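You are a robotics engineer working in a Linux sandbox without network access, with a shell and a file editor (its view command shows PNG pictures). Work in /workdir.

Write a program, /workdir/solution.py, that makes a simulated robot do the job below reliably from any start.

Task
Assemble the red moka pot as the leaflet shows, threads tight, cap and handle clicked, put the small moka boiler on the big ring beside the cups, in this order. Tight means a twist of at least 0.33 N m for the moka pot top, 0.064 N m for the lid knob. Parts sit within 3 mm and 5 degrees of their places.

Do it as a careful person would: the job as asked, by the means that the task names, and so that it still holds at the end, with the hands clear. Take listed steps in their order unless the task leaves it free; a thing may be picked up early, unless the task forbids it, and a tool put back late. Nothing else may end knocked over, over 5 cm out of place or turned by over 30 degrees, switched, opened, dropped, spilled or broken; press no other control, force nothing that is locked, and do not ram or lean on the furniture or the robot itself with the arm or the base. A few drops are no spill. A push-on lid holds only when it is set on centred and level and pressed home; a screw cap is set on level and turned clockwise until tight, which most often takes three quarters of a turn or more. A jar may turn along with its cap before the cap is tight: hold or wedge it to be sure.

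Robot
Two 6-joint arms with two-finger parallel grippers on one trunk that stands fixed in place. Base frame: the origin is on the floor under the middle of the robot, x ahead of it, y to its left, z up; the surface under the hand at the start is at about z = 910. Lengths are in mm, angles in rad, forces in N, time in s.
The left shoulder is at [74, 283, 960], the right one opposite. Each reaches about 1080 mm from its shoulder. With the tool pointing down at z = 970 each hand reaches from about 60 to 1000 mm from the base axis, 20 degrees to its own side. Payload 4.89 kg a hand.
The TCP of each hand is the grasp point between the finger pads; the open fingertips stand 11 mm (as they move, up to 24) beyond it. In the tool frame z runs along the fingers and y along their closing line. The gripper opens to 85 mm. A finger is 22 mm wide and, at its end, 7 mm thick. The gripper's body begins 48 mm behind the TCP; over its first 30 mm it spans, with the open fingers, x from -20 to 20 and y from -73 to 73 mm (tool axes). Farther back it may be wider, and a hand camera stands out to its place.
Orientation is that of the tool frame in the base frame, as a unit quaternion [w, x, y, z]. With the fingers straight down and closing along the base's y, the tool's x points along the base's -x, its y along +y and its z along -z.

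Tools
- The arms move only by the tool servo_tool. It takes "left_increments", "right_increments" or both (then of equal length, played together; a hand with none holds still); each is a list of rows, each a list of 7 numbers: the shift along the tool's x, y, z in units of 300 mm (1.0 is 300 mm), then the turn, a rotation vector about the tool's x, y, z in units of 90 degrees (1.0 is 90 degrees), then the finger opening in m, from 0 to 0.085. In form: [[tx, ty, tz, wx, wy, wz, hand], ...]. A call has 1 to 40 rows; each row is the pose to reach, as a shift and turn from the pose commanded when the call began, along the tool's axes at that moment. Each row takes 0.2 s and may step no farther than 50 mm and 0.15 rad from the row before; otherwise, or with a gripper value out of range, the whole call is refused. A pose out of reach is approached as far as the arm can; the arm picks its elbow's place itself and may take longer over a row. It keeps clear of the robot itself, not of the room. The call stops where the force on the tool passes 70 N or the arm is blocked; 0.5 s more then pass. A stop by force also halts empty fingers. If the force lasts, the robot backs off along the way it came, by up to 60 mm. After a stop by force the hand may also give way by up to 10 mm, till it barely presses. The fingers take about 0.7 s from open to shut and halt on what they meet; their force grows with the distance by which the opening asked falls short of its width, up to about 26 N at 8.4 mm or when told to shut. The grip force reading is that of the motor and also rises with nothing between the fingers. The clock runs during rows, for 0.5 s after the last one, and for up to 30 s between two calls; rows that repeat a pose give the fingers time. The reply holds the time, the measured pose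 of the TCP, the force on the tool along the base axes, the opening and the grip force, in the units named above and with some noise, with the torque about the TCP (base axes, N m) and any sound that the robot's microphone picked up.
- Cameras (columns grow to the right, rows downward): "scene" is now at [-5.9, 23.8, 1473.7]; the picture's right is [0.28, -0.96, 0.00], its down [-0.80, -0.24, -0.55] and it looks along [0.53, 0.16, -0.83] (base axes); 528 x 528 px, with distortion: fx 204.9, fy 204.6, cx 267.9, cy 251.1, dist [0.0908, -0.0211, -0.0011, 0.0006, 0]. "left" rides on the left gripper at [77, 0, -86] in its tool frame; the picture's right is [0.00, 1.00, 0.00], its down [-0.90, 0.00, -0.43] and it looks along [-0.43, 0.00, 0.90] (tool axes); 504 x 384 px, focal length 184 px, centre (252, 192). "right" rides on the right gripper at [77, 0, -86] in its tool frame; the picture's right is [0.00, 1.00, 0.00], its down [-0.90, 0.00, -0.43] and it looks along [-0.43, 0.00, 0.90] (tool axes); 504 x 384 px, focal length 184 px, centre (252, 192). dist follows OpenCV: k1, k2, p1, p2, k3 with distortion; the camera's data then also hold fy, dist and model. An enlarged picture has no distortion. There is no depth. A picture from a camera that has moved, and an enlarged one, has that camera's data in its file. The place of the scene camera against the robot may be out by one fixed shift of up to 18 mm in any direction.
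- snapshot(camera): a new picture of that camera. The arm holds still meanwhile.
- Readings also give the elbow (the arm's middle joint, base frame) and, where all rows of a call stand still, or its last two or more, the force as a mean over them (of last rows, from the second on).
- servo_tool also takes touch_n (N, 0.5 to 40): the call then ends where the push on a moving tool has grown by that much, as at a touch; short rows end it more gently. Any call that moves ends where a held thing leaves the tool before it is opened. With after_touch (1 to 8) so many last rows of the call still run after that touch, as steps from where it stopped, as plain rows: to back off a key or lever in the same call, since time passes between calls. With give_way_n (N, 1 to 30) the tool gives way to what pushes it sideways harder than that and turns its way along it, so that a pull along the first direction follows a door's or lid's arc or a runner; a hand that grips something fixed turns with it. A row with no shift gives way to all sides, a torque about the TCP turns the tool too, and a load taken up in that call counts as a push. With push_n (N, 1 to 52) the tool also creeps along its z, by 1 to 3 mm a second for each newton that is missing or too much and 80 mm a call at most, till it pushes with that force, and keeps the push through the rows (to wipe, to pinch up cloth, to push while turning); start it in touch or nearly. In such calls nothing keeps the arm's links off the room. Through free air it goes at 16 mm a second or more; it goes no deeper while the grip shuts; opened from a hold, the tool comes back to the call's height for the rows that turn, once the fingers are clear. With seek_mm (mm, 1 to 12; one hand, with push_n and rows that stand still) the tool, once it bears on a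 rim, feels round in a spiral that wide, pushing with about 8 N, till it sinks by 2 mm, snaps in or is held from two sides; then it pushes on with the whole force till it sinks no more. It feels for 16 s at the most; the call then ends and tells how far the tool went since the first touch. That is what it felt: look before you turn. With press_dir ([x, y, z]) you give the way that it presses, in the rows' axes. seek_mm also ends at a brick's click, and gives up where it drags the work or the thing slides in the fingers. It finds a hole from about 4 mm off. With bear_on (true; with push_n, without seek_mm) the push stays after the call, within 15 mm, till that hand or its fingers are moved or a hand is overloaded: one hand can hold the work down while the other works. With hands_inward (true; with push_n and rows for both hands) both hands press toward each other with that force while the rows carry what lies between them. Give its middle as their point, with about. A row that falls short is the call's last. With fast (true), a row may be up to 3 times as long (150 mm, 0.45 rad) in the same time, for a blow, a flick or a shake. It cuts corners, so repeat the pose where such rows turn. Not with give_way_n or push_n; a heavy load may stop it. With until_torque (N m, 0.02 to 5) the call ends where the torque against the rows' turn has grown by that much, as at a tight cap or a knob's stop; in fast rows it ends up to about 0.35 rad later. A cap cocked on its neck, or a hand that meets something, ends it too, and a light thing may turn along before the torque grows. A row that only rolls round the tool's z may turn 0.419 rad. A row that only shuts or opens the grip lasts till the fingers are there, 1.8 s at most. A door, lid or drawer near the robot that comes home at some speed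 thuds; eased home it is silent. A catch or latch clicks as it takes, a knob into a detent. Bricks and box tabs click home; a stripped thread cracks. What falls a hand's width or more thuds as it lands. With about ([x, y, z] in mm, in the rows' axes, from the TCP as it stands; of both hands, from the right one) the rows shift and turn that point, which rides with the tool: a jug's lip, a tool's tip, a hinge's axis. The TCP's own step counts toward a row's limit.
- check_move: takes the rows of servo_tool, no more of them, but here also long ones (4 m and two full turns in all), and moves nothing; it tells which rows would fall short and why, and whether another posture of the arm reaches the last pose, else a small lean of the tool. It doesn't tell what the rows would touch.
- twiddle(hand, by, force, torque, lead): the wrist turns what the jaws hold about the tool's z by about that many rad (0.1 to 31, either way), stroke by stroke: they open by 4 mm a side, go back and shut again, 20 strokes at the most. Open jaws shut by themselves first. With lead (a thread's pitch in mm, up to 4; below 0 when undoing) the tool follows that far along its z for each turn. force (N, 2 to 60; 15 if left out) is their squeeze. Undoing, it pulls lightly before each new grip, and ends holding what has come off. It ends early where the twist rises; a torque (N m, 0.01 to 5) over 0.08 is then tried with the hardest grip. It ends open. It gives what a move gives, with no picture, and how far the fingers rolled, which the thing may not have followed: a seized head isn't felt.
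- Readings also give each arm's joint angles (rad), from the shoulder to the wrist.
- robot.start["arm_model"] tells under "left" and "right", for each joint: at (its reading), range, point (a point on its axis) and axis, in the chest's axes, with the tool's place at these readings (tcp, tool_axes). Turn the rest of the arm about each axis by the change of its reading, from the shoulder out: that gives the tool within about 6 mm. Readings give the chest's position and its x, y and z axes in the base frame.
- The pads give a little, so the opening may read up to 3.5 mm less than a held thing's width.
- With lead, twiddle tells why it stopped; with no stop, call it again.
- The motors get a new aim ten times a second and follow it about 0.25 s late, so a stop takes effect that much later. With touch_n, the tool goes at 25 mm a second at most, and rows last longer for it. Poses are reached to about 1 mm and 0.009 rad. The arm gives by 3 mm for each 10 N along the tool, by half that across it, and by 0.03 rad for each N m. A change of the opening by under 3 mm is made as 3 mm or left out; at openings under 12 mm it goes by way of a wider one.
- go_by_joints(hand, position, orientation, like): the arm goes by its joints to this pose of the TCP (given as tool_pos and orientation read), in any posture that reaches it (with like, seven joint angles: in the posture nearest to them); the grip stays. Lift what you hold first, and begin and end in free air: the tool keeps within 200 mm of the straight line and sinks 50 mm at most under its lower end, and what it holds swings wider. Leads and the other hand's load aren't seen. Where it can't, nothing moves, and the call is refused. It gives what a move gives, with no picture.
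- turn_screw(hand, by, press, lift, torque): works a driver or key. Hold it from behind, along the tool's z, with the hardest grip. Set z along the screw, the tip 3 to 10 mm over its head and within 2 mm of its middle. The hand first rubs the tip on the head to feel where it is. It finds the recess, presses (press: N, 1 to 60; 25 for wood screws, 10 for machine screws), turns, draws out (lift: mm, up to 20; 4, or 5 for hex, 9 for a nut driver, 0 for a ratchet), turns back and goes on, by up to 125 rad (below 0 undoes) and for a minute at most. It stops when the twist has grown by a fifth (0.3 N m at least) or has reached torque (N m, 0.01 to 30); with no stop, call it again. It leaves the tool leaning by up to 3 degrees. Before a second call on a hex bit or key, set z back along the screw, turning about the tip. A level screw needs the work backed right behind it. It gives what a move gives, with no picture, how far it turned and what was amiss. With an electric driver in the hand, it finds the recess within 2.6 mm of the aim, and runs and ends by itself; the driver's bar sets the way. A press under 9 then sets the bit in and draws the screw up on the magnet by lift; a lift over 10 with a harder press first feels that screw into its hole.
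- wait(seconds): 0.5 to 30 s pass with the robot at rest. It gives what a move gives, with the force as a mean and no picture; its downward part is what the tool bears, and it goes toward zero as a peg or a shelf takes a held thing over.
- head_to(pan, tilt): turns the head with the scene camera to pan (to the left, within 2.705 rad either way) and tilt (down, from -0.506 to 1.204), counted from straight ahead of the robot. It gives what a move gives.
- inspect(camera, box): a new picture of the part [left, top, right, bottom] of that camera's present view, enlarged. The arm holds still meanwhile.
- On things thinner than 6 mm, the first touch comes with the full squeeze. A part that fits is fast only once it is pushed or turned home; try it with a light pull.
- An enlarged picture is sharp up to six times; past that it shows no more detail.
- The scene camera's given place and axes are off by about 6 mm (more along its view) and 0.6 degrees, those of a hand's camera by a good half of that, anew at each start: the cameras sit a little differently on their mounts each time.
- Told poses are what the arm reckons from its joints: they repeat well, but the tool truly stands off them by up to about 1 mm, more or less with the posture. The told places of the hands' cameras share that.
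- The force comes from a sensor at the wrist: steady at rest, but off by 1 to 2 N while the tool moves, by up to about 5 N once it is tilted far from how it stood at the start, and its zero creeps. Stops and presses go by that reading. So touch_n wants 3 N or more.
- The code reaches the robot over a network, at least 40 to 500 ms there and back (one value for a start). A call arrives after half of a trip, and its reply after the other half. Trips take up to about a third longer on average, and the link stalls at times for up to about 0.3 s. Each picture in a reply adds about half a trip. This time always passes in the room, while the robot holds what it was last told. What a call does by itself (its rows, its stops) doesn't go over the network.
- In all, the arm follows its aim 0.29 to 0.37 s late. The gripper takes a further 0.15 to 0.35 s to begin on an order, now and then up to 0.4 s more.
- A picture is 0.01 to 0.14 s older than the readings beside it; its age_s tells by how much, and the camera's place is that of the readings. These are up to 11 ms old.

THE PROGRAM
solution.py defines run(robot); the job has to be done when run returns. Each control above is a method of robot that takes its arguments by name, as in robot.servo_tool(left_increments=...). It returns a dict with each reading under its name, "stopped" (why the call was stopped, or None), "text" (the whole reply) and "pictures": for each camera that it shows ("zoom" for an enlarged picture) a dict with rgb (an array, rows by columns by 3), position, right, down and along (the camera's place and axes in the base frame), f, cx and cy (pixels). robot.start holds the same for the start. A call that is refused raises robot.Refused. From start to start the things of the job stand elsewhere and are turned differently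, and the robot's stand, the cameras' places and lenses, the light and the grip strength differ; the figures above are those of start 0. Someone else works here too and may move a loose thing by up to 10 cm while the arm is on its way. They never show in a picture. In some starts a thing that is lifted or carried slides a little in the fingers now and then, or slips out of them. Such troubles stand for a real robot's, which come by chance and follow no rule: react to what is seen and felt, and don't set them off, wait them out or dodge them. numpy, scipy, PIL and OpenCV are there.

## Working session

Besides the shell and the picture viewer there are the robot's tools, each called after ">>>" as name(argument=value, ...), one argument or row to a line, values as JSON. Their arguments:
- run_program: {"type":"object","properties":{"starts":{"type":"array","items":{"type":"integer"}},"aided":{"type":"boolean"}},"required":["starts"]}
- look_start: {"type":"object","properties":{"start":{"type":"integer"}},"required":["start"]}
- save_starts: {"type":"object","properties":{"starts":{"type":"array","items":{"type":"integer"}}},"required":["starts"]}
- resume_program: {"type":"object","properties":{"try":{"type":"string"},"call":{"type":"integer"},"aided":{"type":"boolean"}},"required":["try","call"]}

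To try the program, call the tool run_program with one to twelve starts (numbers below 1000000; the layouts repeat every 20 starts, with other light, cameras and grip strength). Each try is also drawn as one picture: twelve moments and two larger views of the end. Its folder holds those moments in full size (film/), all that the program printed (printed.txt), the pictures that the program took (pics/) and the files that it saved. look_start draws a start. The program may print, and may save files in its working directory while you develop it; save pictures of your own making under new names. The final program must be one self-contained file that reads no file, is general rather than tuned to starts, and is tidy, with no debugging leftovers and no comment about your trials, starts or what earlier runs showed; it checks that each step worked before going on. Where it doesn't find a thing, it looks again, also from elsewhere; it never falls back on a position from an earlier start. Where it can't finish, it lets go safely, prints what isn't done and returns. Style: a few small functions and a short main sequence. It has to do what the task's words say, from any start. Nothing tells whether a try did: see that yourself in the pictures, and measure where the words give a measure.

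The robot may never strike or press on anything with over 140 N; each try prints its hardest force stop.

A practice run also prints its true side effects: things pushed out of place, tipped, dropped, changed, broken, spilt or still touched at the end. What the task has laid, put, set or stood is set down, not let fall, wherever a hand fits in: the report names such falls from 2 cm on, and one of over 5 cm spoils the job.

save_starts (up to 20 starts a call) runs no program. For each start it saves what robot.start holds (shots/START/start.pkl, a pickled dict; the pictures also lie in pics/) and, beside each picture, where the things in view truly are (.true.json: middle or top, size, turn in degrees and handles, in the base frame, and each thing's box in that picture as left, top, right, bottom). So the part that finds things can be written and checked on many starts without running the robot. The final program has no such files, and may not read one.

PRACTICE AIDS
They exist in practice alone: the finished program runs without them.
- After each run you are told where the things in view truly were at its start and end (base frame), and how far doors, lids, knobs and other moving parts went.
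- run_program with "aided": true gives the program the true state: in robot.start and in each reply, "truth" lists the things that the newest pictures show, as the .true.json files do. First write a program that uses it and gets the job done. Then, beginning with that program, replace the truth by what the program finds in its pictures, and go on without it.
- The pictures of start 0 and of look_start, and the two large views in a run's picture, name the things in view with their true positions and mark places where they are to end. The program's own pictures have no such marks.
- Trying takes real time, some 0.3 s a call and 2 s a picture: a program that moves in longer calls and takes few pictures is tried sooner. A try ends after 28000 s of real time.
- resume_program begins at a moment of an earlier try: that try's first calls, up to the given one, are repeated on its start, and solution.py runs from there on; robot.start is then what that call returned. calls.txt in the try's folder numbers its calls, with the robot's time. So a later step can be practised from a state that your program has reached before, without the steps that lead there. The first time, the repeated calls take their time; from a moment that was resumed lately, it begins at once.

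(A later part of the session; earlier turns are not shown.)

```bash
cd /workdir; cat fin/a_geometry.py fin/d_parts.py fin/e_scene.py fin/g_search.py
```

```text
"""Assembles the red moka pot and stands it on the big hob ring beside the cups.

Things are found by fitting their edges to pictures from the hand cameras. Lengths are in mm,
angles in rad, forces in N and torques in N m.
"""
import itertools
import math
import re
from dataclasses import dataclass

import cv2
import numpy as np
from scipy.optimize import least_squares
from scipy.spatial import ConvexHull
from scipy.spatial.transform import Rotation

COUNTER = 910.0
BOARD = COUNTER + 8
X, Y, Z = np.eye(3)
DOWN = np.diag([-1.0, 1.0, -1.0])


class Trouble(Exception):
    """A step did not go as it should."""


# ---------------------------------------------------------------- geometry

def length(v):
    return float(np.linalg.norm(v))


def unit(v):
    return np.asarray(v, float) / max(length(v), 1e-12)


def turn(vector):
    return Rotation.from_rotvec(vector).as_matrix()


def turn_vector(R):
    return Rotation.from_matrix(R).as_rotvec()


def swing(a, b):
    """The shortest turn that takes direction a to direction b."""
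    normal = np.cross(a, b)
    return turn(unit(normal) * math.atan2(length(normal), np.dot(a, b)))


def pointing(direction=-Z, yaw=0.0):
    """Tool orientation with the fingers along direction; at yaw 0 the camera is on the robot's side."""
    return swing(-Z, direction) @ turn(Z * yaw) @ DOWN


def circle(count):
    """Unit vectors evenly round the z axis."""
    angles = (np.arange(count) + 0.5) * math.tau / count
    return np.c_[np.cos(angles), np.sin(angles), np.zeros(count)]


class Pose:
    """A place and an orientation; calling it maps points out of its frame."""

    def __init__(self, p=(0, 0, 0), R=np.eye(3)):
        self.p, self.R = np.array(p, float), R
        self.axis = R[:, 2]
        self.tilt = math.acos(min(1, max(-1, R[2, 2])))

    def __call__(self, points):
        return self.p + np.asarray(points, float) @ self.R.T

    def __matmul__(self, other):
        return Pose(self(other.p), self.R @ other.R)

    def __add__(self, shift):
        return Pose(self.p + shift, self.R)

    def inverse(self):
        return Pose(-self.R.T @ self.p, self.R.T)

    def upright(self):
        return Pose(self.p, swing(self.axis, Z) @ self.R)

    def back(self, distance):
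        return self + self.axis * -distance


# ---------------------------------------------------------------- the parts

def around(height, aside=0.0, angles=np.arange(24) * math.tau / 24):
    """Holds from above on a round part: poses of the point between the fingertips."""
    return [Pose(R=turn(Z * angle)) @ Pose([0, aside, height], DOWN) for angle in angles]


def across(height, play=(0, -0.25, 0.25, -0.5, 0.5)):
    """Holds from above that leave the pot's handle and spout free."""
    return around(height, angles=[side + angle for side in (0, math.pi) for angle in play])


@dataclass(eq=False)
class Thing:
    name: str
    shape: Shape
    colour: tuple = None    # a point on it, and the least and most of View.colours there
    holds: list = None
    width: float = 0        # between the fingers
    seat: Pose = Pose()     # in the finished pot, from the boiler's foot
    host: "Thing" = None    # the part that takes it
    entered: float = 0      # its foot sinks below this height only if it goes in
    lean: float = 0.35      # most lean of the hand with which it can still be put in
    squeeze: float = 10
    loose: float = 0        # how much higher it sits before it is screwed or pressed home
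    rests: tuple = (0, math.pi / 2, math.pi)    # tilts at which it can lie, the usual one first
    keyed: bool = False     # whether its turn about its own axis shows


STEEL = (-2, -0.08, -0.2), (0.6, 0.1, 0.1)
TOP_BODY = Turned((29, 0, 0), (31.5, 0, 0.5), (31.5, 22, 0), (30.5, 23, 1), (33.5, 81, 1), (31.6, 81, 1),
                  (28.5, 23, 0), (10, 23, 0), (5.9, 63.5, 1), (5.1, 65.3, 2), (0, 65.3, 0), (0, 19, 0), (29, 19, 0))
TOP_POST = box(31, 46.4, 53.5, 59.3, 6.4), box(38, 43, 59.3, 72.5, 2.5, weight=2)

BOILER = Thing(
    "boiler",
    Shape(Turned((0, 0, 0), (34.7, 1.5, 0.5), (35, 26, 0), (33.8, 36, 0), (31.1, 46, 0.7), (28, 46, 0),
                 (28, 56, 0), (27, 58, 1), (25.4, 57.8, 1), (25, 44, 0), (32, 26, 0), (32, 3, 0), (0, 3, 0))),
    ((0, 0, 45), (-2, -0.08, -0.15), (-0.1, 0.1, 0.12)), around(48), 56)
FUNNEL = Thing(
    "funnel",
    Shape(Turned((0, 0, 0), (4, 0, 1), (4, 20, 0), (24.7, 30, 1), (24.7, 50.5, 0), (27, 50.5, 0), (27.2, 51.7, 1),
                 (22.7, 51.7, 1), (22.4, 34, 0), (19.5, 30.5, 0.3), (2.9, 22, 2), (0, 20, 0))),
    ((0, 0, 42), *STEEL), around(48.5), 54, Pose(Z * 8), BOILER, 22, lean=0.9,
    rests=(0, 0.97, 1.47, math.pi))
SIEVE = Thing(
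    "sieve",
    Shape(Turned((0, 0, 0), (21.1, 0, 0.5), (21.2, 17.2, 1), (19.3, 16.8, 1), (19.3, 2, 0.5), (0, 2, 0))),
    ((0, 0, 10), *STEEL), around(12), 43, Pose(Z * 40), FUNNEL, 55)
PAD = Thing(
    "coffee pad",
    Shape(Turned((0, 0, 0), (16.2, 0, 0), (18.4, 2, 1), (18.4, 11, 1), (16.2, 13, 0.5), (0, 13, 0))),
    ((0, 0, 9), (-1.1, 0.2, 0.05), (-0.1, 0.4, 0.25)), around(8), 37, Pose(Z * 43), SIEVE, 56,
    squeeze=2, rests=(0, math.pi / 2))
GASKET = Thing(
    "gasket",
    Shape(Turned((18.8, 0, 0.5), (21.5, 0, 0), (21.5, 2, 0), (27, 2, 0.7), (27.2, 5.8, 1), (18.9, 5.8, 1),
                 (17.8, 2.2, 0.7))),
    ((22.5, 0, 5), (0, -0.08, -0.15), (0.8, 0.08, 0.04)), around(2.5, aside=20.6), 12.5, Pose(Z * 57.5),
    FUNNEL, 62, lean=0.2, rests=(0, math.pi))
FILTER = Thing(
    "filter disc",
    Shape(Turned((0, 0, 0), (17.5, 0, 0.5), (17.5, 3, 0), (26.5, 3, 0.3), (26.5, 4.6, 1), (0, 4.6, 0))),
    ((0, 0, 4), *STEEL), around(1.6), 53, Pose(Z * 60.5), GASKET, 66, lean=0.2, rests=(0, math.pi))
TOP = Thing(
    "top", Shape(TOP_BODY, *TOP_POST),
    ((0, 0, 55), (-3, 0.2, -0.2), (0.5, 2, 0.3)), across(59), 66.8, Pose(Z * 47), BOILER, 56.5, squeeze=16,
    loose=5, keyed=True)
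CAP = Thing(
    "cap",
    Shape(Turned((6.5, 0, 1), (9.8, 0.2, 1), (9.8, 14, 1), (7.8, 16, 1), (0, 16, 0), (0, 11, 0), (6.5, 11, 0))),
    ((0, 0, 9), (-1.5, -0.1, 0.25), (0.8, 0.25, 1.2)), around(9), 20, Pose(Z * 102), TOP, 109, lean=0.2,
    loose=2)
HANDLE = Thing(
    "handle",
    Shape(box(-5.9, 9.1, 0, 15.5, 8, crease=0.3, weight=2),
          box(-3.1, 3.1, 15.5, 15.6, 3.1, crease=0), box(-3.1, 3.1, -0.1, 0, 3.1, crease=0),
          Block([(10, 15), (10, 4), (14, 1.7), (25, 1.7), (25, 13.5)], 7.8, 0, 1.2),
          Block([(15, 13.9), (15, -42), (26.6, -43.5), (27.2, -41), (28.8, 9), (26, 13.3)], 7.8, 0, 1.2)),
    ((21, 0, -10), (-1.42, -0.08, -0.3), (-0.2, 0.08, 0.02)),
    [Pose([21.3, 5.5 * side, -30], np.c_[-Z, -side * X, side * Y]) for side in (1, -1)],
    13.5, Pose([40.5, 0, 106.3]), TOP, 113, lean=0.2, loose=1.7, rests=(-math.pi / 2, math.pi / 2), keyed=True)
LID = Thing(
    "lid",
    Shape(Turned((0, 0, 0), (29.5, 0, 0.5), (29.5, 6.5, 0), (34, 6.5, 0.7), (34, 9, 1), (20, 13, 0),
                 (2.5, 14.5, 0), (2.5, 24, 2), (0, 24, 0))),
    ((10, 0, 13), *STEEL), around(3), 68, Pose(Z * 121.5), TOP, 125.5, lean=0.55, rests=(0, 2.7))
KNOB = Thing(
    "knob",
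    Shape(Turned((0, 0, 0), (8.8, 0.3, 1), (9, 11, 0), (12, 13, 1), (12, 19.2, 1), (10, 21.1, 1), (0, 21, 0))),
    ((0, 0, 14), (-3, -0.08, -0.3), (-0.1, 0.08, 0.02)), around(12), 24, Pose(Z * 136), LID, 142.5, lean=0.55,
    loose=3, rests=(0, 1.38, math.pi))
PARTS = BOILER, FUNNEL, SIEVE, PAD, GASKET, FILTER, TOP, CAP, HANDLE, LID, KNOB

SOCKET_HOLDS = [Pose([6.5, 0, 3], turn(Z * angle) @ DOWN) for angle in (math.pi, 0)]
SOCKET_WIDTH = 16
PRESS_POINTS = {CAP: (0, 0, 16), HANDLE: (6.5, 0, 15.5)}

CUP = Shape(Turned((0, 0, 0), (17, 0, 0), (27, 12, 0), (30, 28, 0), (30.5, 55, 0.5), (29, 56.5, 1), (26.8, 55.3, 1),
                   (26, 28, 0), (20, 10, 0), (0, 6, 0)))
CUPS = [Thing("cup", CUP, rests=(0,)) for _ in range(2)]
RING = Shape(Turned((110.3, 0, 1), (114.2, 0, 1)))
LEAFLET = Thing("leaflet", Shape(*[(box(19 * k - 10, 200 - 3 * k, 0, 33.2 * (k + 1), 220), Pose(-220 * Y))
                                   for k in range(8)]))


def assembly(parts):
    """The pot as it is with these parts put together."""
    shape = Shape(*(solid for part in parts for solid in part.shape.placed(part.seat)))
    if TOP in parts:
        return Thing("pot", shape, ((0, 0, 90), *TOP.colour[1:]), across(100, (0,)), TOP.width, squeeze=TOP.squeeze,
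                     rests=(0,), keyed=True)
    return Thing("pot", shape, None, BOILER.holds, BOILER.width, rests=(0,))


def among(part, parts):
    """The part's shape, with the other parts at their seats hiding its edges."""
    return Shape(*part.shape.solids, hiders=[solid for other in parts if other is not part
                                             for solid in other.shape.placed(part.seat.inverse() @ other.seat)])


# ---------------------------------------------------------------- the counter

class Scene:
    """Top view of the counter: its boards, the things found on it and clutter that was not recognised."""
    ORIGIN, STEP, SIZE = np.array([150, -900]), 3, (300, 560)
    CLUTTER_TOP = COUNTER + 60

    def __init__(self):
        self.floor = np.full(self.SIZE, COUNTER, np.float32)
        self.clutter = np.zeros(self.SIZE, np.float32)
        self.things, self.last_seen = {}, {}
        self.snapped = False    # whether a snap was heard since the last part was put in

    def lose(self, thing):
        """Notes that the thing is not where it is booked."""
        self.last_seen[thing] = self.things.pop(thing)(thing.shape.middle)

    def map_surfaces(self, views):
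        """Boards show by their colour; the counter is bare where the views agree on its pattern."""
        bare = np.max([agreement(views, plane_grid(self.ORIGIN, 2 * np.array(self.SIZE), level, self.STEP / 2))
                       for level in (COUNTER, BOARD)], 0)
        self.clutter = np.clip((0.65 - bare[::2, ::2]) / 0.4, 0, 1).astype(np.float32)
        grid, wood = plane_grid(self.ORIGIN, self.SIZE, BOARD, self.STEP), 0
        for view in views:
            colours = view.colours(grid)
            wooden = ((colours > (-0.8, 0.06, 0.04)) & (colours < (0.6, 0.21, 0.25))).all(-1)
            wood = wood + view.sees(grid) * (wooden - 0.5)
        mask = cv2.morphologyEx((wood > 0).astype(np.uint8), cv2.MORPH_OPEN, np.ones((7, 7)))
        for contour in cv2.findContours(mask, cv2.RETR_EXTERNAL, cv2.CHAIN_APPROX_SIMPLE)[0]:
            if cv2.contourArea(contour) * self.STEP ** 2 > 120 ** 2:
                cv2.fillConvexPoly(self.floor, cv2.convexHull(contour), BOARD)

    def cells(self, points):
        return np.clip(np.round((points[..., :2] - self.ORIGIN) / self.STEP), 0, np.array(self.SIZE) - 1).astype(int)

    def lookup(self, image, points):
        cells = self.cells(points)
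        return image[cells[..., 0], cells[..., 1]]

    def heights(self, without=(), margin=3):
        """Height of everything known, each thing widened by margin."""
        image = self.floor.copy()
        for thing, pose in self.things.items():
            for solid, at in thing.shape.placed(pose) if thing not in without else ():
                corners, layer = at(solid.corners), np.zeros_like(image)
                hull = cv2.convexHull(self.cells(corners)[:, ::-1].astype(np.int32))
                image = np.maximum(image, cv2.fillConvexPoly(layer, hull, float(corners[:, 2].max())))
        width = 2 * round(margin / self.STEP) + 1
        return cv2.dilate(image, cv2.getStructuringElement(cv2.MORPH_ELLIPSE, (width, width)))

    def ceiling(self, laden=False):
        """The height above which a hand may move fast; loads are carried low."""
        return np.maximum(self.heights(margin=18), COUNTER + 25 if laden else self.CLUTTER_TOP) + 18

    def vacant(self, thing, pose):
        """Whether the thing could lie there, on the counter and not inside another."""
        middle = pose(thing.shape.middle)
        return COUNTER - 6 < pose(thing.shape.corners)[:, 2].min() < BOARD + 13 and all(
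            length((at(other.shape.middle) - middle)[:2]) > min(thing.shape.size, other.shape.size, 70) * 0.6
            for other, at in self.things.items() if other is not thing)

    def overlap(self, heights, points):
        return float((self.lookup(heights, points) - points[:, 2]).max())

    def cluttered(self, points):
        return self.lookup(self.clutter, np.asarray(points))

    def crowding(self, points):
        """How far, from 0 to 1, the points reach into clutter."""
        return float((self.cluttered(points) * (self.CLUTTER_TOP - points[:, 2]) / 60).max(initial=0))

    def free_spot(self, near):
        """The place next to near that has the most level, bare room round it."""
        heights = self.heights()
        taken = (self.clutter > 0.5) | (heights > self.floor + 9) | (cv2.erode(heights, np.ones((3, 3))) < heights - 4)
        room = cv2.distanceTransform((~taken).astype(np.uint8), cv2.DIST_L2, 5) * self.STEP
        grid = plane_grid(self.ORIGIN, self.SIZE, 0, self.STEP) + self.floor[..., None] * Z
        merit = np.minimum(room, 70) - 0.12 * np.linalg.norm(grid - near, axis=-1)
        return grid[np.unravel_index(merit.argmax(), self.SIZE)]


# ---------------------------------------------------------------- finding things

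AREA = (260, 940), (-450, 640)
SURVEY = {  # place of the tool, its outward tilt and its yaw
    "left": [(400, 540, 1260, 0, 0), (500, 480, 1230, 0, 0), (650, 490, 1260, 0, 0), (580, 420, 1240, 0, 1.5),
             (420, 460, 1260, 0, 1.5), (620, 300, 1150, -0.4, 0), (480, 300, 1150, 0.4, 0), (540, 250, 1100, 0, -2.2),
             (520, 150, 1230, 0, -1.5), (640, 130, 1230, 0, 0), (450, 130, 1230, 0, 0), (480, -130, 1230, 0, 0)],
    "right": [(420, -400, 1280, 0, 0), (560, -420, 1280, 0, 0), (470, -270, 1240, 0, 0), (520, -100, 1230, 0, 1.5),
              (540, 50, 1100, 0, 2.2), (480, 50, 1150, 0.4, 0), (580, 30, 1150, -0.4, 0), (520, -50, 1230, 0, -1.5),
              (680, -100, 1230, 0, 0), (765, -60, 1250, 0.3, 0), (780, -250, 1250, 0.3, 0), (700, -300, 1250, 0, 0)]}
NUDGES = np.r_[np.zeros((1, 3)), circle(6)[[0, 3, 1, 4, 2, 5]]]
SEEN = 0.28     # least score at which a shape counts as seen
SURE = 0.36
CLEAR = 0.45


def best(fits):
    return max(fits, key=lambda entry: entry[1], default=(None, 0))


def turned_to_post(shape, views, pose):
    """The pose, turned about its axis to where the views show the top's post."""
    post = Shape(*(solid for solid in shape.solids if isinstance(solid[0], Block)), hiders=shape.hiders)

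    def match(at, blur):
        outline = Outline(post, views, at, count=16)
        return outline.score(np.zeros((1, 3)), blur)[0] * outline.total

    for degrees, blur in (range(0, 360, 6), 1.2), (range(-10, 11), 0.4):
        pose = max((pose @ Pose(R=turn(Z * math.radians(k))) for k in degrees), key=lambda at: match(at, blur))
    return pose


def fit_thing(thing, views, pose, spread=3, tilt=0.15, shape=None, **options):
    """fit, for a thing that may be turned any way about its axis."""
    shape, spreads = shape or thing.shape, (spread, spread, 3, tilt, tilt)
    pose, score = fit(shape, views, pose, (*spreads, 0.1 * (thing is HANDLE)), **options)
    if thing.keyed and thing is not HANDLE:
        turned = fit(shape, views, turned_to_post(shape, views, pose), (*spreads, 0.02), **options)
        return turned if turned[1] > score - 0.02 else (pose, score)
    return pose, score


def sightings(thing, views, area, tilts, by_colour=True):
    """Poses at which the views may show the thing, with their scores."""
    levels = (COUNTER + 1, BOARD, BOARD + 8) if thing.shape.height < 8 else (COUNTER + 1, BOARD)
    for tilt in tilts:
        count = 24 if math.sin(abs(tilt)) > 0.1 else 1
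        rests = [turn(Z * k * math.tau / count) @ turn(X * tilt) for k in range(count)]
        for pose in itertools.islice(search(thing.shape, views, area, rests, levels, by_colour and thing.colour), 8):
            yield fit_thing(thing, nearest_views(views, pose(thing.shape.corners)), pose, blur=2, fine=0.5, starts=8)


def find_ring(views, cups):
    """The big hob ring that is nearest to the cups."""
    poses = itertools.islice(search(RING, views, ((560, 1050), (-800, 200)), [np.eye(3)], [COUNTER + 2]), 10)
    fits = [fit(RING, nearest_views(views, pose(RING.corners)), pose, (3, 3, 1, 0, 0, 0), blur=2, fine=0.5, starts=8)
            for pose in poses]
    rings = [(length(pose.p - cup.p), pose) for pose, score in fits if score > SURE for cup in cups]
    distance, ring = min(rings, key=lambda entry: entry[0], default=(math.inf, None))
    if distance > 400:
        raise Trouble("the big ring beside the cups is not to be seen")
    return ring


def find_leaflet(views):
    """The pose of the leaflet's near left corner, from the print on its sloping page."""
    slope = turn(Y * -math.pi / 3)
    page = plane_grid((20, -300), (55, 140), 0, 4) @ slope.T

    def columns(pose):
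        facing = [view for view in views if view.eye[1] < -200 and (view.eye - pose.p) @ pose.R @ slope[:, 2] > 60]
        return agreement(facing, pose(page)).mean(0)

    pose = max((Pose((x, -400, COUNTER), turn(Z * yaw)) for x in range(250, 660, 8) for yaw in np.arange(-6, 5) * 0.05),
               key=lambda pose: columns(pose).sum())
    match = columns(pose)
    peak = match.argmax()
    if match[peak] < 0.4:
        raise Trouble("the leaflet is not to be seen")
    return pose @ Pose(Y * page[0, peak + np.cumsum(match[peak:] - 0.4 * match[peak]).argmax()])


def fit_anyhow(thing, views, pose):
    """Where close views show the thing, near pose or lying there in some other way."""
    first, score = fit_thing(thing, views, pose)
    if score > CLEAR:
        return first, score
    area = [(middle - 32, middle + 32) for middle in pose(thing.shape.middle)[:2]]
    other = best(sightings(thing, views, area, thing.rests, by_colour=False))[0]
    rival = best([fit_thing(thing, views, pose, 8, 0.25, blur=3, starts=64), fit_thing(thing, views, other or first)])
    return rival if rival[1] > score + 0.03 else (first, score)


def fit_on_pot(part, built, views, seat, askew):
    """Where the views show the part on the pot. Rims lower down, or of another colour, are not the part's."""
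    shape, middle = among(part, built), seat(part.shape.middle)
    fits = [fit_thing(part, views, seat + Z * part.loose / 2, 2, 0.1, shape)]
    for tilt in 0.4 * NUDGES if askew else ():
        start = Pose(middle + 8 * Z, turn(tilt) @ seat.R) @ Pose(-part.shape.middle)
        pose, score = fit_thing(part, views, start, 8, 0.2, shape, blur=3)
        fits.append((pose, score - 0.04))
    probe, low, high = part.colour
    slack = np.array([9, 9 if part is TOP else 0.08, 9])
    return best((pose, score) for pose, score in fits if pose(part.shape.middle)[2] > middle[2] - 2.2
                and coloured(views, pose([probe]), low - slack, high + slack)[0])


def find(scene, things, views):
    """Books the things that lie the usual way up; where several fit one place, the best fit takes it."""
    seen = {}
    for thing in things:
        scene.things.pop(thing, None)
        if thing.shape not in seen:
            seen[thing.shape] = [*sightings(thing, views, AREA, thing.rests[:1])]
    found = [(score, thing, pose) for thing in things for pose, score in seen[thing.shape]]
    for score, thing, pose in sorted(found, key=lambda entry: -entry[0]):
        if score > SEEN and thing not in scene.things and scene.vacant(thing, pose):
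            scene.things[thing] = pose


def candidates(scene, thing, views, area, by_colour):
    """Separate free places at which a lost thing may lie, the likeliest first."""
    found = [(score - 0.08 * scene.cluttered(pose(thing.shape.middle)), pose)
             for pose, score in sightings(thing, views, area, thing.rests, by_colour) if scene.vacant(thing, pose)]
    poses = []
    for merit, pose in sorted(found, key=lambda entry: -entry[0]):
        if merit > 0.15 and all(length(pose(thing.shape.middle) - other(thing.shape.middle)) > 20 for other in poses):
            poses.append(pose)
    return poses[:3]
```

```bash
cd /workdir; cat fin/b_shapes.py fin/c_vision.py
```

```text
# ---------------------------------------------------------------- shapes

def segment(a, b, weight, step):
    """Points, tangents and weights along a straight edge."""
    size = length(b - a)
    count = max(1, round(size / step))
    points = a + (np.arange(count)[:, None] + 0.5) / count * (b - a)
    return points, np.tile((b - a) / size, (count, 1)), np.full(count, weight * size / count)


class Turned:
    """Solid of revolution; its section lists (radius, height, how well an edge shows there)."""

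    def __init__(self, *section):
        self.section = np.array(section, float)
        self.corners = np.concatenate([r * circle(16) + z * Z for r, z, _ in section])
        radius, height = self.section[:, :2].max(0)
        mask = np.zeros((int(height * 4) + 4, int(radius * 4) + 4), np.uint8)
        cv2.fillPoly(mask, [np.round((self.section[:, :2] * 4 + [0, 1]) * 16).astype(np.int32)], 1, shift=4)
        self.mask = cv2.erode(mask, np.ones((3, 3), np.uint8)).astype(bool)

    def inside(self, Q):
        rows, columns = self.mask.shape
        return self.mask[np.clip((Q[..., 2] * 4 + 1.5).astype(int), 0, rows - 1),
                         np.minimum((np.hypot(Q[..., 0], Q[..., 1]) * 4 + 0.5).astype(int), columns - 1)]

    def edges(self, eye, step):
        for r, z, weight in self.section[self.section[:, 2] > 0]:
            ring = circle(max(12, round(math.tau * r / step)))
            yield r * ring + z * Z, np.cross(Z, ring), np.full(len(ring), weight * math.tau * r / len(ring))
        for (r0, z0, _), (r1, z1, _) in zip(self.section, self.section[1:]):
            if z1 > z0 + 3:
                cosine = (r0 + (r1 - r0) / (z1 - z0) * (eye[2] - z0)) / max(length(eye[:2]), 1e-6)
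                for side in (1, -1) if abs(cosine) < 0.95 else ():
                    angle = math.atan2(eye[1], eye[0]) + side * math.acos(cosine)
                    out = np.array([math.cos(angle), math.sin(angle), 0])
                    yield segment(r0 * out + z0 * Z, r1 * out + z1 * Z, 1, step)


class Block:
    """Convex prism: a profile in (x, z) drawn out to +-half along y; crease weighs its inner edges."""

    def __init__(self, profile, half, crease=0.5, bevel=0.0, weight=1.0):
        outer = np.array(profile, float)
        inner = outer - bevel * np.sign(outer - outer.mean(0))
        hull = ConvexHull([(x, side * y, z) for points, y in ((outer, half - bevel), (inner, half))
                           for x, z in points for side in (-1, 1)])
        self.corners, self.planes = hull.points, hull.equations
        self.faces = np.unique(self.planes.round(4), axis=0)
        self.weights = (0, weight, weight * crease)
        self.lines = [(i, j, *hull.points[np.delete(hull.simplices[i], k)])
                      for i, others in enumerate(hull.neighbors) for k, j in enumerate(others)
                      if i < j and self.planes[i, :3] @ self.planes[j, :3] < 0.999]

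    def inside(self, Q):
        return (Q @ self.faces[:, :3].T + self.faces[:, 3]).max(-1) < -0.15

    def edges(self, eye, step):
        front = (self.planes[:, :3] @ eye + self.planes[:, 3] > 0).astype(int)
        for i, j, a, b in self.lines:
            if self.weights[front[i] + front[j]]:
                yield segment(a, b, self.weights[front[i] + front[j]], step)


def box(x0, x1, z0, z1, half, **look):
    return Block([(x0, z0), (x1, z0), (x1, z1), (x0, z1)], half, **look)


class Shape:
    """Solids, each with its pose in one frame; hiders cover edges but show none of their own."""

    def __init__(self, *solids, hiders=()):
        self.solids = [s if isinstance(s, tuple) else (s, Pose()) for s in solids]
        self.hiders = self.solids + list(hiders)
        self.corners = np.concatenate([at(solid.corners) for solid, at in self.solids])
        low, high = self.corners.min(0), self.corners.max(0)
        self.size, self.height = (high - low).max(), high[2]
        self.middle = np.r_[self.solids[0][1](self.solids[0][0].corners).mean(0)[:2], (low[2] + high[2]) / 2]
        self.extent = max(length(at(solid.corners).max(0) - low) for solid, at in self.hiders)

    def placed(self, pose):
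        return [(solid, pose @ at) for solid, at in self.solids]

    def outline(self, eye, count):
        """Points, tangents and weights of the edges that an eye sees."""
        P, T, W = map(np.concatenate, zip(*(
            (at(points), tangents @ at.R.T, weights) for solid, at in self.solids
            for points, tangents, weights in solid.edges(at.inverse()(eye), 3 * self.size / count))))
        rays = (eye - P) / np.linalg.norm(eye - P, axis=1, keepdims=True)
        Q = P[:, None] + rays[:, None] * np.arange(1, min(self.extent, 110), 1.2)[:, None]
        seen = ~np.any([solid.inside(at.inverse()(Q)).any(1) for solid, at in self.hiders], 0)
        return P[seen], T[seen], W[seen]


# ---------------------------------------------------------------- pictures

def finger_reach(opening):
    """How far the fingertips stand beyond the TCP."""
    return math.sqrt(57.1 ** 2 - ((opening - 13) / 2) ** 2) - 33.4


def smooth(image, sigma):
    return cv2.GaussianBlur(image, (0, 0), sigma)


def pick_pixels(image, uv):
    return cv2.remap(image, uv.astype(np.float32), None, cv2.INTER_LINEAR)


def edge_image(rgb):
    """Thin edges, each pixel holding their strength and doubled direction as a 2-vector."""
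    image = smooth(np.log(rgb.astype(np.float32) + 30), 0.9)
    tensor = (((cv2.Sobel(image, -1, 1, 0) + 1j * cv2.Sobel(image, -1, 0, 1)) / 8) ** 2).mean(-1)
    slope, angle = np.sqrt(abs(tensor)), np.angle(tensor) / 2
    v, u = np.indices(slope.shape, np.float32)
    du, dv = np.cos(angle), np.sin(angle)
    before, after = (cv2.remap(slope, u + k * du, v + k * dv, cv2.INTER_LINEAR) for k in (-1, 1))
    noise = np.percentile(slope, 30)
    weight = np.clip((slope - 2.5 * noise) / (slope + 2 * noise + 0.008), 0, 1) / np.maximum(abs(du), abs(dv))
    on = (weight > 0) & (slope >= before) & (slope > after)
    peak = 0.5 * (before - after) / np.minimum(before - 2 * slope + after, -1e-9)
    u, v, value = (u + peak * du)[on], (v + peak * dv)[on], (weight * np.exp(2j * angle))[on]
    edges = np.zeros(slope.shape, np.complex64)
    for x, y in itertools.product((np.floor(u), np.floor(u) + 1), (np.floor(v), np.floor(v) + 1)):
        at = np.clip(y, 0, len(edges) - 1).astype(int), np.clip(x, 0, edges.shape[1] - 1).astype(int)
        np.add.at(edges, at, value * (1 - abs(u - x)) * (1 - abs(v - y)))
    edges[:2] = edges[-2:] = edges[:, :2] = edges[:, -2:] = 0
    return np.dstack([edges.real, edges.imag])


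class View:
    """A picture with its camera. mount corrects the told camera pose; white is the counter's log colour."""

    def __init__(self, picture, mount, white=0.0, hand=None):
        axes = np.c_[picture["right"], picture["down"], picture["along"]]
        self.eye, self.axes = picture["position"] + axes @ mount[:3], axes @ turn(mount[3:6])
        self.f, self.centre = picture["f"], np.array([picture["cx"], picture["cy"]]) - 0.5
        self.rgb, self.white, self.hand, self.maps = picture["rgb"], white, hand, {}

    def project(self, P):
        d = (P - self.eye) @ self.axes
        return d[..., :2] / np.maximum(d[..., 2:], 1) * self.f + self.centre

    def on_plane(self, uv, z):
        d = np.concatenate([(uv - self.centre) / self.f, np.ones_like(uv[..., :1])], -1) @ self.axes.T
        return self.eye + d * (z - self.eye[2]) / d[..., 2:]

    def sees(self, P, margin=2):
        uv = self.project(P)
        return ((uv >= margin) & (uv <= np.array(self.rgb.shape[1::-1]) - 1 - margin)).all(-1)

    def scale(self, P):
        """Pixels to the mm at P."""
        return self.f / max((P - self.eye) @ self.axes[:, 2], 1)

    def colours(self, P):
        """Brightness, redness and yellowness at a grid of points, against the counter's."""
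        if "colours" not in self.maps:
            r, g, b = (np.log(smooth(self.rgb, 1.5) + 5.0) - self.white).transpose(2, 0, 1)
            self.maps["colours"] = np.dstack([(r + g + b) / 3, r - g, g - b]).astype(np.float32)
        return pick_pixels(self.maps["colours"], self.project(P))

    def edges(self, blur):
        """The edge image, spread by about blur pixels, and the spread taken."""
        if "edges" not in self.maps:
            self.maps["edges"] = edge_image(self.rgb)
        blur = round(1.4 ** round(math.log(max(blur, 0.75), 1.4)), 2)
        if blur not in self.maps:
            edges = smooth(self.maps["edges"], blur) * np.float32(math.hypot(blur, 0.4) * 2.5)
            self.maps[blur] = edges / np.maximum(1, np.linalg.norm(edges, axis=-1, keepdims=True))
        return self.maps[blur], blur

    def behind_fingers(self, P):
        hidden = np.zeros(len(P), bool)
        if self.hand:
            tool, opening = self.hand
            eye, rays = tool.inverse()(self.eye), (P - self.eye) @ tool.R
            for side in (-1, 1):
                corners = np.array([[-12, side * (opening / 2 - 0.3), -70],
                                    [12, side * (opening / 2 + 16), finger_reach(opening) + 1]])
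                t = np.sort((corners[:, None] - eye) / rays, 0)
                hidden |= t[0].max(1) < np.minimum(t[1].min(1), 1)
        return hidden


class Outline:
    """The edges that views should show of a shape, for rating poses near one pose.

    The columns of basis are the shifts and turns that a row of amounts is counted in.
    """

    def __init__(self, shape, views, pose, basis=np.eye(6)[:, :3], count=48):
        self.pivot, self.basis = pose(shape.middle + Z * shape.height / 5), basis
        self.seen, self.total = [], 1e-6
        for view in views:
            P, T, W = shape.outline(pose.inverse()(view.eye), count)
            P, T = pose(P), T @ pose.R.T
            shown = view.sees(P) & ~view.behind_fingers(P)
            if shown.sum() >= 3:
                self.add(view, P[shown], T[shown], W[shown])

    def add(self, view, P, T, W):
        uv = view.project(P)
        tangents = view.project(P + T) - uv
        sizes = np.linalg.norm(tangents, axis=1) + 1e-9
        normals = tangents[:, ::-1] * [1, -1] / sizes[:, None]
        W = W * np.minimum(1, sizes / view.scale(self.pivot))
        wanted = np.c_[normals[:, 0] ** 2 - normals[:, 1] ** 2, 2 * normals.prod(1)] * W[:, None]
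        nudged = P + 1e-3 * (self.basis.T[:, None, :3] + np.cross(self.basis.T[:, None, 3:], P - self.pivot))
        slopes = ((view.project(nudged) - uv) * normals).sum(-1).T * 1e3
        self.seen.append((view, P - self.pivot, normals, wanted, slopes))
        self.total += W.sum()

    def moves(self, amounts):
        steps = amounts @ self.basis.T
        return self.pivot + steps[:, :3], turn(steps[:, 3:])

    def matches(self, amounts, blur, offsets=(0,)):
        """For each view: how well its edges match at the outline's points and beside them."""
        pivots, turns = self.moves(amounts)
        for view, P, normals, wanted, slopes in self.seen:
            edges, pixels = view.edges(blur * view.scale(self.pivot))
            uv = view.project(P @ turns.transpose(0, 2, 1) + pivots[:, None])
            yield [(pick_pixels(edges, uv + k * pixels * normals) * wanted).sum(-1) / self.total
                   for k in offsets], slopes / pixels

    def score(self, amounts, blur):
        return sum((here.sum(1) for (here,), _ in self.matches(amounts, blur)), np.zeros(len(amounts)))

    def climb(self, amounts, blur, prior):
        """One Gauss-Newton step toward a better score, drawn weakly toward prior."""
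        stiffness = np.tile(0.02 * np.eye(len(prior)), (len(amounts), 1, 1))
        pull = 0.004 * (prior - amounts)
        for sides, slopes in self.matches(amounts, blur, (-1, 0, 1)):
            before, here, after = np.maximum(sides, 0)
            stiffness += ((before + here + after)[..., None] * slopes).transpose(0, 2, 1) @ slopes
            pull += 2 * (after - before) @ slopes
        return amounts + np.linalg.solve(stiffness, pull[..., None])[..., 0]


def fit(shape, views, pose, spread, axes=None, blur=1.5, fine=0.15, starts=32):
    """The pose near the given one at which the shape's edges best match the views, and its score (0 to 1).

    spread: how far off the pose may be, as three shifts and three turns along axes (its own if left out).
    """
    spread = np.array(spread, float)
    free = spread > 0
    basis = (np.kron(np.eye(2), pose.R if axes is None else axes) * spread)[:, free]
    nearby = np.minimum(1, np.array([1, 1, 1.5, 0.04, 0.04, 0.04])[free] / spread[free])
    random, prior = np.random.default_rng(0), np.zeros(free.sum())
    for count, scatter, coarse, steps in ((30 * starts, 1, 0.6, 12), (starts, nearby, 0.25, 10), (1, 0, 0, 4)):
        outline = Outline(shape, views, pose, basis)

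        def best(amounts, blur, count):
            merit = outline.score(amounts, blur) - 0.002 * ((amounts - prior) ** 2).sum(1)
            return amounts[np.argsort(-merit)[:count]]

        amounts = best(random.normal(size=(count, len(prior))) * scatter, blur, starts)
        amounts[-1] = 0
        for width in np.geomspace(max(fine, blur * coarse), fine, steps):
            amounts = outline.climb(amounts, width, prior)
        amounts = best(amounts, fine, 1)
        (pivot,), (R,) = outline.moves(amounts)
        pose, prior = Pose(pivot, R) @ (pose + -outline.pivot), prior - amounts[0]
    return pose, float(outline.score(amounts, fine)[0])


def nearest_views(views, points, count=5):
    """The views that show the points largest; a big thing need not show whole."""
    share = 0.8 if np.ptp(points[:, 0]) < 180 else 0.4
    views = [view for view in views if view.sees(points).mean() > share]
    return sorted(views, key=lambda view: length(view.eye - points.mean(0)) / view.f)[:count]


def coloured(views, points, low, high):
    """Which of the points have a colour within these bounds in at least half of the views."""
    colours = np.array([view.colours(points[None])[0] for view in views])
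    return ((colours > low) & (colours < high)).all(-1).mean(0) >= 0.5


def plane_grid(origin, size, z, step=1):
    return np.dstack([*(np.indices(size) * step + np.reshape(origin, (2, 1, 1))), np.full(size, z)])


def agreement(views, grid):
    """How well, up to 1, the views agree about the pattern at each point of a grid: a surface lies where they do."""
    total, squares, count = np.zeros((3, *grid.shape[:2]))
    for view in views:
        grey, seen = view.colours(grid)[..., 0], view.sees(grid, 10)
        pattern = grey - smooth(grey, 3)
        pattern *= seen / np.sqrt(smooth(pattern ** 2, 3) + 1e-6)
        total, squares, count = total + pattern, squares + pattern ** 2, count + seen
    return smooth(total ** 2 - squares, 3) / (smooth(squares * (count - 1), 3) + 0.1)


def search(shape, views, area, rests, levels, colour=None, tile=64):
    """Likely poses, best first, of a shape that lies in one of the equally tilted rests on one of the levels."""
    cell = np.mgrid[:tile:4, :tile:4].reshape(2, -1).T + 2 - tile / 2
    shifts = np.concatenate([np.c_[cell, np.full(len(cell), z - levels[0])] for z in levels])
    probe, found, poses = colour[0] if colour else shape.middle, [], []
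    height = levels[0] + ((probe - shape.corners) @ rests[0][2]).max()
    for x, y in itertools.product(*(np.arange(low + tile / 2, high + tile / 2, tile) for low, high in area)):
        centre = np.array([x, y, height])
        near = nearest_views(views, centre + (shape.corners - probe) @ rests[0].T, 4)
        tried = shifts[coloured(near, centre + shifts, *colour[1:])] if colour and near else shifts
        for R in rests if len(near) >= 2 and len(tried) else ():
            pose = Pose(centre - R @ probe, R)
            scores = Outline(shape, near, pose, count=24).score(tried, 2.2)
            found.append((scores.max(), pose + tried[scores.argmax()]))
    for _, pose in sorted(found, key=lambda entry: -entry[0]):
        if sum(length(pose(shape.middle) - other(shape.middle)) < 15 for other in poses) < min(len(rests), 3):
            poses.append(pose)
            yield pose


# ---------------------------------------------------------------- camera calibration

def counter_colour(pictures):
    """Log colour of the stone: the brighter, least red part of what the pictures show."""
    pixels = np.log(np.concatenate([smooth(p["rgb"], 2)[::6, ::6].reshape(-1, 3) for p in pictures]) + 5.0)
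    pixels = pixels[pixels.mean(1) > np.percentile(pixels.mean(1), 40)]
    redness = pixels[:, 0] - pixels[:, 1]
    return np.median(pixels[redness <= np.median(redness)], 0)


def speckles(view, grid):
    """The counter's pattern as seen from above, and where it is bare stone."""
    rgb = cv2.remap(view.rgb, view.project(grid).astype(np.float32), None, cv2.INTER_CUBIC).astype(np.float32)
    grey, soft, seen = np.log(rgb.mean(-1) + 20), smooth(rgb, 3) + 10, view.sees(grid)
    tint = np.log(soft[..., 0] / soft[..., 2])
    stone = cv2.erode((abs(tint - np.percentile(tint[seen], 35)) < 0.15).astype(np.uint8), np.ones((19, 19)))
    inside = cv2.erode(seen.astype(np.uint8), np.ones((47, 47)), borderValue=0)
    return smooth(grey, 0.9) - smooth(grey, 6), stone & inside


def match_speckles(first, second, mask):
    """Pairs of grid places at which two such patterns show the same speckle."""
    corners, pairs = cv2.goodFeaturesToTrack(first, 150, 0.01, 14, mask=mask, blockSize=11), []
    for u, v in [] if corners is None else corners[:, 0].astype(int):
        match = cv2.matchTemplate(second[v - 22:v + 23, u - 22:u + 23], first[v - 9:v + 10, u - 9:u + 10],
                                  cv2.TM_CCOEFF_NORMED)
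        j, i = np.unravel_index(match.argmax(), match.shape)
        if match[j, i] > 0.88 and 0 < min(i, j) and max(i, j) < 26:
            dj, di = (0.5 * (a - c) / (a - 2 * b + c) for a, b, c in (match[j - 1:j + 2, i], match[j, i - 1:i + 2]))
            pairs.append([v, u, v + j - 13 + dj, u + i - 13 + di])
    return np.reshape(pairs, (-1, 2, 2))


def calibrate(pictures):
    """The error of a hand camera's mount that makes its pictures of the counter agree."""
    x, sigma = np.zeros(7), np.array([3, 3, 3, 0.006, 0.006, 0.006, 1])
    eyes = np.array([picture["position"][:2] for picture in pictures])
    origin, size = eyes.min(0) - 250, tuple((np.ptp(eyes, axis=0) + 500).astype(int))

    def misfit(x, scale):
        views, z = [View(picture, x) for picture in pictures], COUNTER + x[6]
        gaps = np.concatenate([(views[i].on_plane(a, z) - views[j].on_plane(b, z))[:, :2].ravel()
                               for i, j, a, b in pairs]) / scale
        return np.r_[np.sign(gaps) * np.sqrt(np.log1p(gaps ** 2)), x / sigma]

    for scales in ((3, 1), (1, 0.4)):
        views, z, pairs = [View(picture, x) for picture in pictures], COUNTER + x[6], []
        flat = [speckles(view, plane_grid(origin, size, z)) for view in views]
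        for i, j in itertools.combinations(range(len(views)), 2):
            places = match_speckles(flat[i][0], flat[j][0], flat[i][1] & flat[j][1]) + origin
            places = np.dstack([places, np.full((len(places), 2), z)])
            pairs.append((i, j, views[i].project(places[:, 0]), views[j].project(places[:, 1])))
        for scale in scales:
            x = least_squares(misfit, x, x_scale=sigma, args=(scale,)).x
    return x[:6]
```

```bash
cd /workdir; cat dev_log.py; cat ed.py; cat tr.sh; cat rs.sh; cat t_yaw.py; cat t_ho.py; cat off.py
```

```text
import pickle, time, sys, traceback
np.set_printoptions(precision=2, suppress=True, linewidth=200)
NAMES={'boiler':'small moka boiler','pot':'small moka boiler','funnel':'moka pot funnel','sieve':'sieve insert','coffee pad':'coffee pad','gasket':'rubber gasket','filter disc':'filter disc','top':'moka pot top','cap':'splash cap','handle':'moka pot handle','lid':'moka pot lid','knob':'lid knob'}
LOG=[]; TRUTH={}; WHEN={}; COUNT=[0,0,0]; TRACE=open('trace.txt','w'); T0=time.time()
def say(*a): print('  #',*a,file=TRACE,flush=True)
_print=print
def print(*a,**k):
    _print(*a,**k)
    if 'file' not in k: _print('## ',*a,file=TRACE,flush=True)
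class Spy:
    def __init__(s,robot): s.r=robot; s.start=robot.start; s.Refused=robot.Refused; s.note(robot.start)
    def note(s,r):
        t=r.get('truth') or []
        for x in (t['things'] if isinstance(t,dict) else t): TRUTH[x['name']]=x; WHEN[x['name']]=COUNT[1]
    def __getattr__(s,k):
        def call(**kw):
            fake=None
            if k=='servo_tool' and 'at' in FAKE:
                key,rows=next(iter(kw.items()))
                if np.abs(np.array(rows)[:,:3]@np.array(CUR[0].aim.R).T)[:,:2].max()>0.05:
                    n=min(len(rows)-1,int(FAKE.pop('at')*len(rows))); rows=[list(x) for x in rows[:n+3]]
                    for x in rows[n:]: x[6]=min(0.085,x[6]+0.026)
                    kw[key]=rows; fake=FAKE['now']=1
            r=getattr(s.r,k)(**kw); COUNT[1]+=1; s.note(r)
            if fake: r['stopped']='the held thing left the tool'
            if k=='inspect': r['pictures']['zoom']['n']=COUNT[0]; COUNT[0]+=1
            h=kw.get('camera') or ('left' if 'left_increments' in kw else 'right')
            e=' | '.join(x for x in r['text'].split('\n') if not x.startswith(('clock','left_','right_','chest','head pan')) and 'joints allow' not in x)
            if k=='servo_tool': print(COUNT[1],r['clock'],h[0],len(kw[h+'_increments']),' '.join(f'{a}={b}' for a,b in kw.items() if 'incr' not in a),r[h+'_tool_pos'],'F',r[h+'_ft_force'],'T',r[h+'_ft_torque'],'g',r[h+'_opening'],r[h+'_grasp_force'],'J6',r[h+'_joint angles'][-1],e[:150],file=TRACE,flush=True)
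            else: print(COUNT[1],k,h,COUNT[0]-1,file=TRACE,flush=True)
            return r
        return call
_init=View.__init__
def _vinit(self,picture,*a,**k): _init(self,picture,*a,**k); self.n=picture.get('n')
View.__init__=_vinit
def vdump(v): return dict(n=v.n,eye=v.eye,axes=v.axes,f=v.f,centre=v.centre,white=v.white,hand=v.hand and (v.hand[0].p,v.hand[0].R,v.hand[1]))
def record(kind,name,views,pose,score,**more):
    LOG.append(dict(kind=kind,name=name,views=[vdump(v) for v in views],p=pose.p,R=pose.R,score=score,call=COUNT[1],truth=TRUTH.get(NAMES.get(name,name)),**more))
    pickle.dump(LOG,open('log.pkl','wb'))
def tr(name):
    n=NAMES.get(name,name); t=TRUTH.get(n)
    return f"true {t['centre'][:2]} foot {t['centre'][2]-t['size'][2]/2} tilt {t['tilt']} yaw {t['yaw']}"+('' if WHEN[n]>=COUNT[1]-6 else ' (old)') if t else ''
_fit=fit
def fit(shape,views,pose,spread,axes=None,**k):
    q,sc=_fit(shape,views,pose,spread,axes,**k)
    if k.get('starts')!=8:
        f=sys._getframe(1); c=f.f_code.co_name; L=f.f_locals
        if c=='fit_thing': c=f.f_back.f_code.co_name
        thing=L.get('thing') or L.get('part') or HANDLE
        if c=='measure_seat': thing=thing.host
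        A=np.eye(3) if axes is None else axes
        say(f'{c} {thing.name} {sc:.2f} at',q.p.round(1),'d',(A.T@(q.p-pose.p)).round(1),'rot',np.degrees(A.T@turn_vector(q.R@pose.R.T)).round(1),f'tilt {math.degrees(q.tilt):.1f} yaw {math.degrees(math.atan2(q.R[1,0],q.R[0,0])):.0f}',tr(thing.name))
        record(c,thing.name,views,q,sc,p0=pose.p,R0=pose.R,built=COUNT[2])
    return q,sc
_find=find
def find(scene,things,views):
    t=time.time(); _find(scene,things,views)
    record('survey','all',views,Pose(),0,T=dict(TRUTH),things=[x.name for x in things],found={k.name:(v.p,v.R) for k,v in scene.things.items()})
    for x in things:
        q=scene.things.get(x); say('find',x.name,q and (q.p.round(1),round(math.degrees(q.tilt))),tr(x.name))
    say('find took',round(time.time()-t))
_cand=candidates
def candidates(scene,thing,views,area,by_colour):
    t=time.time(); c=_cand(scene,thing,views,area,by_colour)
    record('cand',thing.name,views,Pose(),0,area=area)
    say('candidates',thing.name,[(q.p.round(),round(math.degrees(q.tilt))) for q in c],tr(thing.name),'took',round(time.time()-t)); return c
_drop=Arm.dropped
def _dr(self):
    if self.load: print('slip',self.load[0].name,self.held().p.round(),'fake' if FAKE.pop('now',0) else 'REAL')
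    return _drop(self)
Arm.dropped=_dr
FAKE={}; SLIPS={}; CUR=[]
_travel=Arm.travel
def _tv(self,goal,*a,**k):
    CUR[:]=[self]
    if self.load and self.load[0].name in SLIPS and length((goal.p-self.aim.p)[:2])>30:
        FAKE['at']=SLIPS.pop(self.load[0].name)
    try: _travel(self,goal,*a,**k)
    finally: FAKE.pop('at',0)
Arm.travel=_tv
def traced(cls,name):
    f=getattr(cls,name)
    def g(self,*a,**k):
        if cls is Job: COUNT[2]=len(self.built)
        say('>',name,*[getattr(x,'name',getattr(x,'side','')) for x in a],f'real {time.time()-T0:.0f} cpu {time.process_time():.0f}')
        return f(self,*a,**k)
    setattr(cls,name,g)
for _n in ('install','take','put_in','see_on_pot','see_on_counter','measure_seat','hand_over','click','screw','regrip','set_down','carry','look_for'): traced(Job,_n)
_release=Arm.release
def _rel(self,o): say('release',self.load[0].name,'foot',self.held().p.round(1),'tilt',round(math.degrees(self.held().tilt),1)); _release(self,o)
Arm.release=_rel
class Abort(BaseException): pass
ATTEMPTS=6; OVER=[0]; STATE=None; HOOK=None
_over=Job.look_over
def _ov(self,*a,**k):
    OVER[0]+=1
    if OVER[0]>2: raise Abort('too many surveys')
    return _over(self,*a,**k)
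Job.look_over=_ov
def key(t): return 'pot' if t.name=='pot' else ([*PARTS,*CUPS,LEAFLET].index(t))
_persist=Job.persist
def _ps(self,step,*a):
    global STATE
    tag=a[0].name.replace(' ','') if a else step.__name__
    if STATE:
        if tag!=STATE['tag']: return
        S=STATE; STATE=None; self.built=list(PARTS[:S['n']]); self.pot=assembly(self.built) if S['n']>1 else BOILER
        self.scene.floor,self.scene.clutter=S['floor'].astype(np.float32),S['clutter'].astype(np.float32)/255; self.ring=Pose(*S['ring'])
        for k,v in S['things'].items(): self.things[self.pot if k=='pot' else [*PARTS,*CUPS,LEAFLET][k]]=Pose(*v)
        for arm,(m,w,aim,asked) in zip(self.arms,S['arms']): arm.mount,arm.white,arm.aim,arm.asked=m,w,Pose(*aim),asked
        COUNT[1]=S['call']
        if HOOK: HOOK(self)
    if self.ring: pickle.dump(dict(tag=tag,call=COUNT[1],n=len(self.built),floor=self.scene.floor.astype(np.int16),clutter=(self.scene.clutter*255).astype(np.uint8),ring=(self.ring.p,self.ring.R),
        things={key(k):(v.p,v.R) for k,v in self.things.items()},arms=[(x.mount,x.white,(x.aim.p,x.aim.R),x.asked) for x in self.arms]),open(f'state_{tag}.pkl','wb'))
    return _persist(self,step,*a)
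Job.persist=_ps
_run=run
def run(robot):
    try: _run(Spy(robot))
    except Abort as e: print('abort',e)
    except Exception: print(traceback.format_exc()[-900:])
    print('real',round(time.time()-T0),'cpu',round(time.process_time()))

def sub(f,a,b):
    s=open('/workdir/fin/'+f).read(); assert s.count(a)==1,(f,a,s.count(a)); open('/workdir/fin/'+f,'w').write(s.replace(a,b))
def between(f,a,b,new):
    s=open('/workdir/fin/'+f).read(); assert s.count(a)==1,(f,a,s.count(a)); i=s.index(a); j=s.index(b,i)
    open('/workdir/fin/'+f,'w').write(s[:i]+new+s[j:])
#!/bin/bash
# tr.sh RUN FROM TO : a part of the trace
awk -v a="$2" -v b="$3" '$0~a{f=1} f&&$0~b&&!($0~a){exit} f' runs/$1/trace.txt | sed 's/stopped in row/STOP/; s/the force on the tool changed by as much as was asked.*//; s/the commanded pose.*//; s/stops so far: [0-9]*, the hardest at [0-9]* N//' | cut -c1-${W:-190}
#!/bin/bash
# rs.sh RUN TAG [extra dev files]: builds a solution that goes on from that state
R=$1; T=$2; shift 2
python3 - <<P
import pickle,zlib,base64
b=open('runs/$R/state_$T.pkl','rb').read(); print('resume $R call',pickle.loads(b)['call'])
open('dev_state.py','w').write('import zlib,base64\nSTATE=pickle.loads(zlib.decompress(base64.b64decode(%r)))\n'%base64.b64encode(zlib.compress(b)))
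P
./mk2.sh dev_log.py dev_state.py "$@"
from off import *
rng=np.random.default_rng(0); errs=[]
for e in entries('0[34][0-9]*','measure_seat','top'):
    if not e['truth'] or e['built']<7: continue
    pot=assembly(PARTS[:e['built']]); p0=e['pose']@TOP.seat.inverse()
    out=[]
    for d in (0.14,rng.uniform(-3,3)):
        q,s=fit_thing(pot,e['V'],Pose(p0.p,turn(Z*(math.radians(e['truth']['yaw'])+d))))
        out.append((round((math.degrees(math.atan2(q.R[1,0],q.R[0,0]))-e['truth']['yaw']+180)%360-180,1),round(s,2)))
    old=(math.degrees(math.atan2(e['R'][1,0],e['R'][0,0]))-e['truth']['yaw']+180)%360-180
    print(e['run'],e['built'],round(old,1),out)
from off import *
ims=[]
for run in sys.argv[1:]:
    E=[e for e in entries(run,None,'handle') if e['kind'] in('check_hold','hand_over')]
    last=None
    for e in E[:int(7)]:
        if e['call']==last and e['kind']=='check_hold' : continue
        last=e['call']
        for v in e['V']: ims.append(overlay(HANDLE.shape,v,e['pose'],f"{e['run'][4:]} {e['kind'][:5]} {e['score']:.2f}"))
mont(ims[:16],'pics/m.png',4,0.8)
import glob,pickle,sys,json
from PIL import Image
from mont import mont
exec('\n'.join(open(f).read() for f in sorted(glob.glob('/workdir/fin/[a-y]_*.py'))))
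np.set_printoptions(precision=2,suppress=True,linewidth=200)
BY={p.name:p for p in PARTS}
def mkview(d,files):
    v=View.__new__(View); v.eye,v.axes,v.f,v.centre,v.white=d['eye'],d['axes'],d['f'],d['centre'],d['white']
    v.hand=d['hand'] and (Pose(*d['hand'][:2]),d['hand'][2]); v.maps={}; v.rgb=np.array(Image.open(files[d['n']]).convert('RGB')); return v
def entries(pattern,kind=None,name=None):
    for run in sorted(glob.glob('/workdir/runs/'+pattern)):
        if not glob.glob(run+'/log.pkl'): continue
        files=sorted(glob.glob(run+'/pics/*_zoom.png'),key=lambda f:int(f.split('/')[-1].split('_')[0]))
        for e in pickle.load(open(run+'/log.pkl','rb')):
            if kind in (None,e['kind']) and name in (None,e['name']):
                e['V']=[mkview(d,files) for d in e['views']]; e['pose']=Pose(e['p'],e['R']); e['run']=run.split('/')[-1]; yield e
def overlay(shape,v,pose,tag='',n=80):
    im=(255*(v.rgb/255.)**0.75).astype(np.uint8); o=Outline(shape,[v],pose,count=n)
    for q in (v.project(o.pivot+o.seen[0][1]) if o.seen else []): cv2.circle(im,(int(round(q[0])),int(round(q[1]))),1,(0,255,0),-1)
    cv2.putText(im,tag,(5,22),0,.7,(255,255,0),2); return im
```

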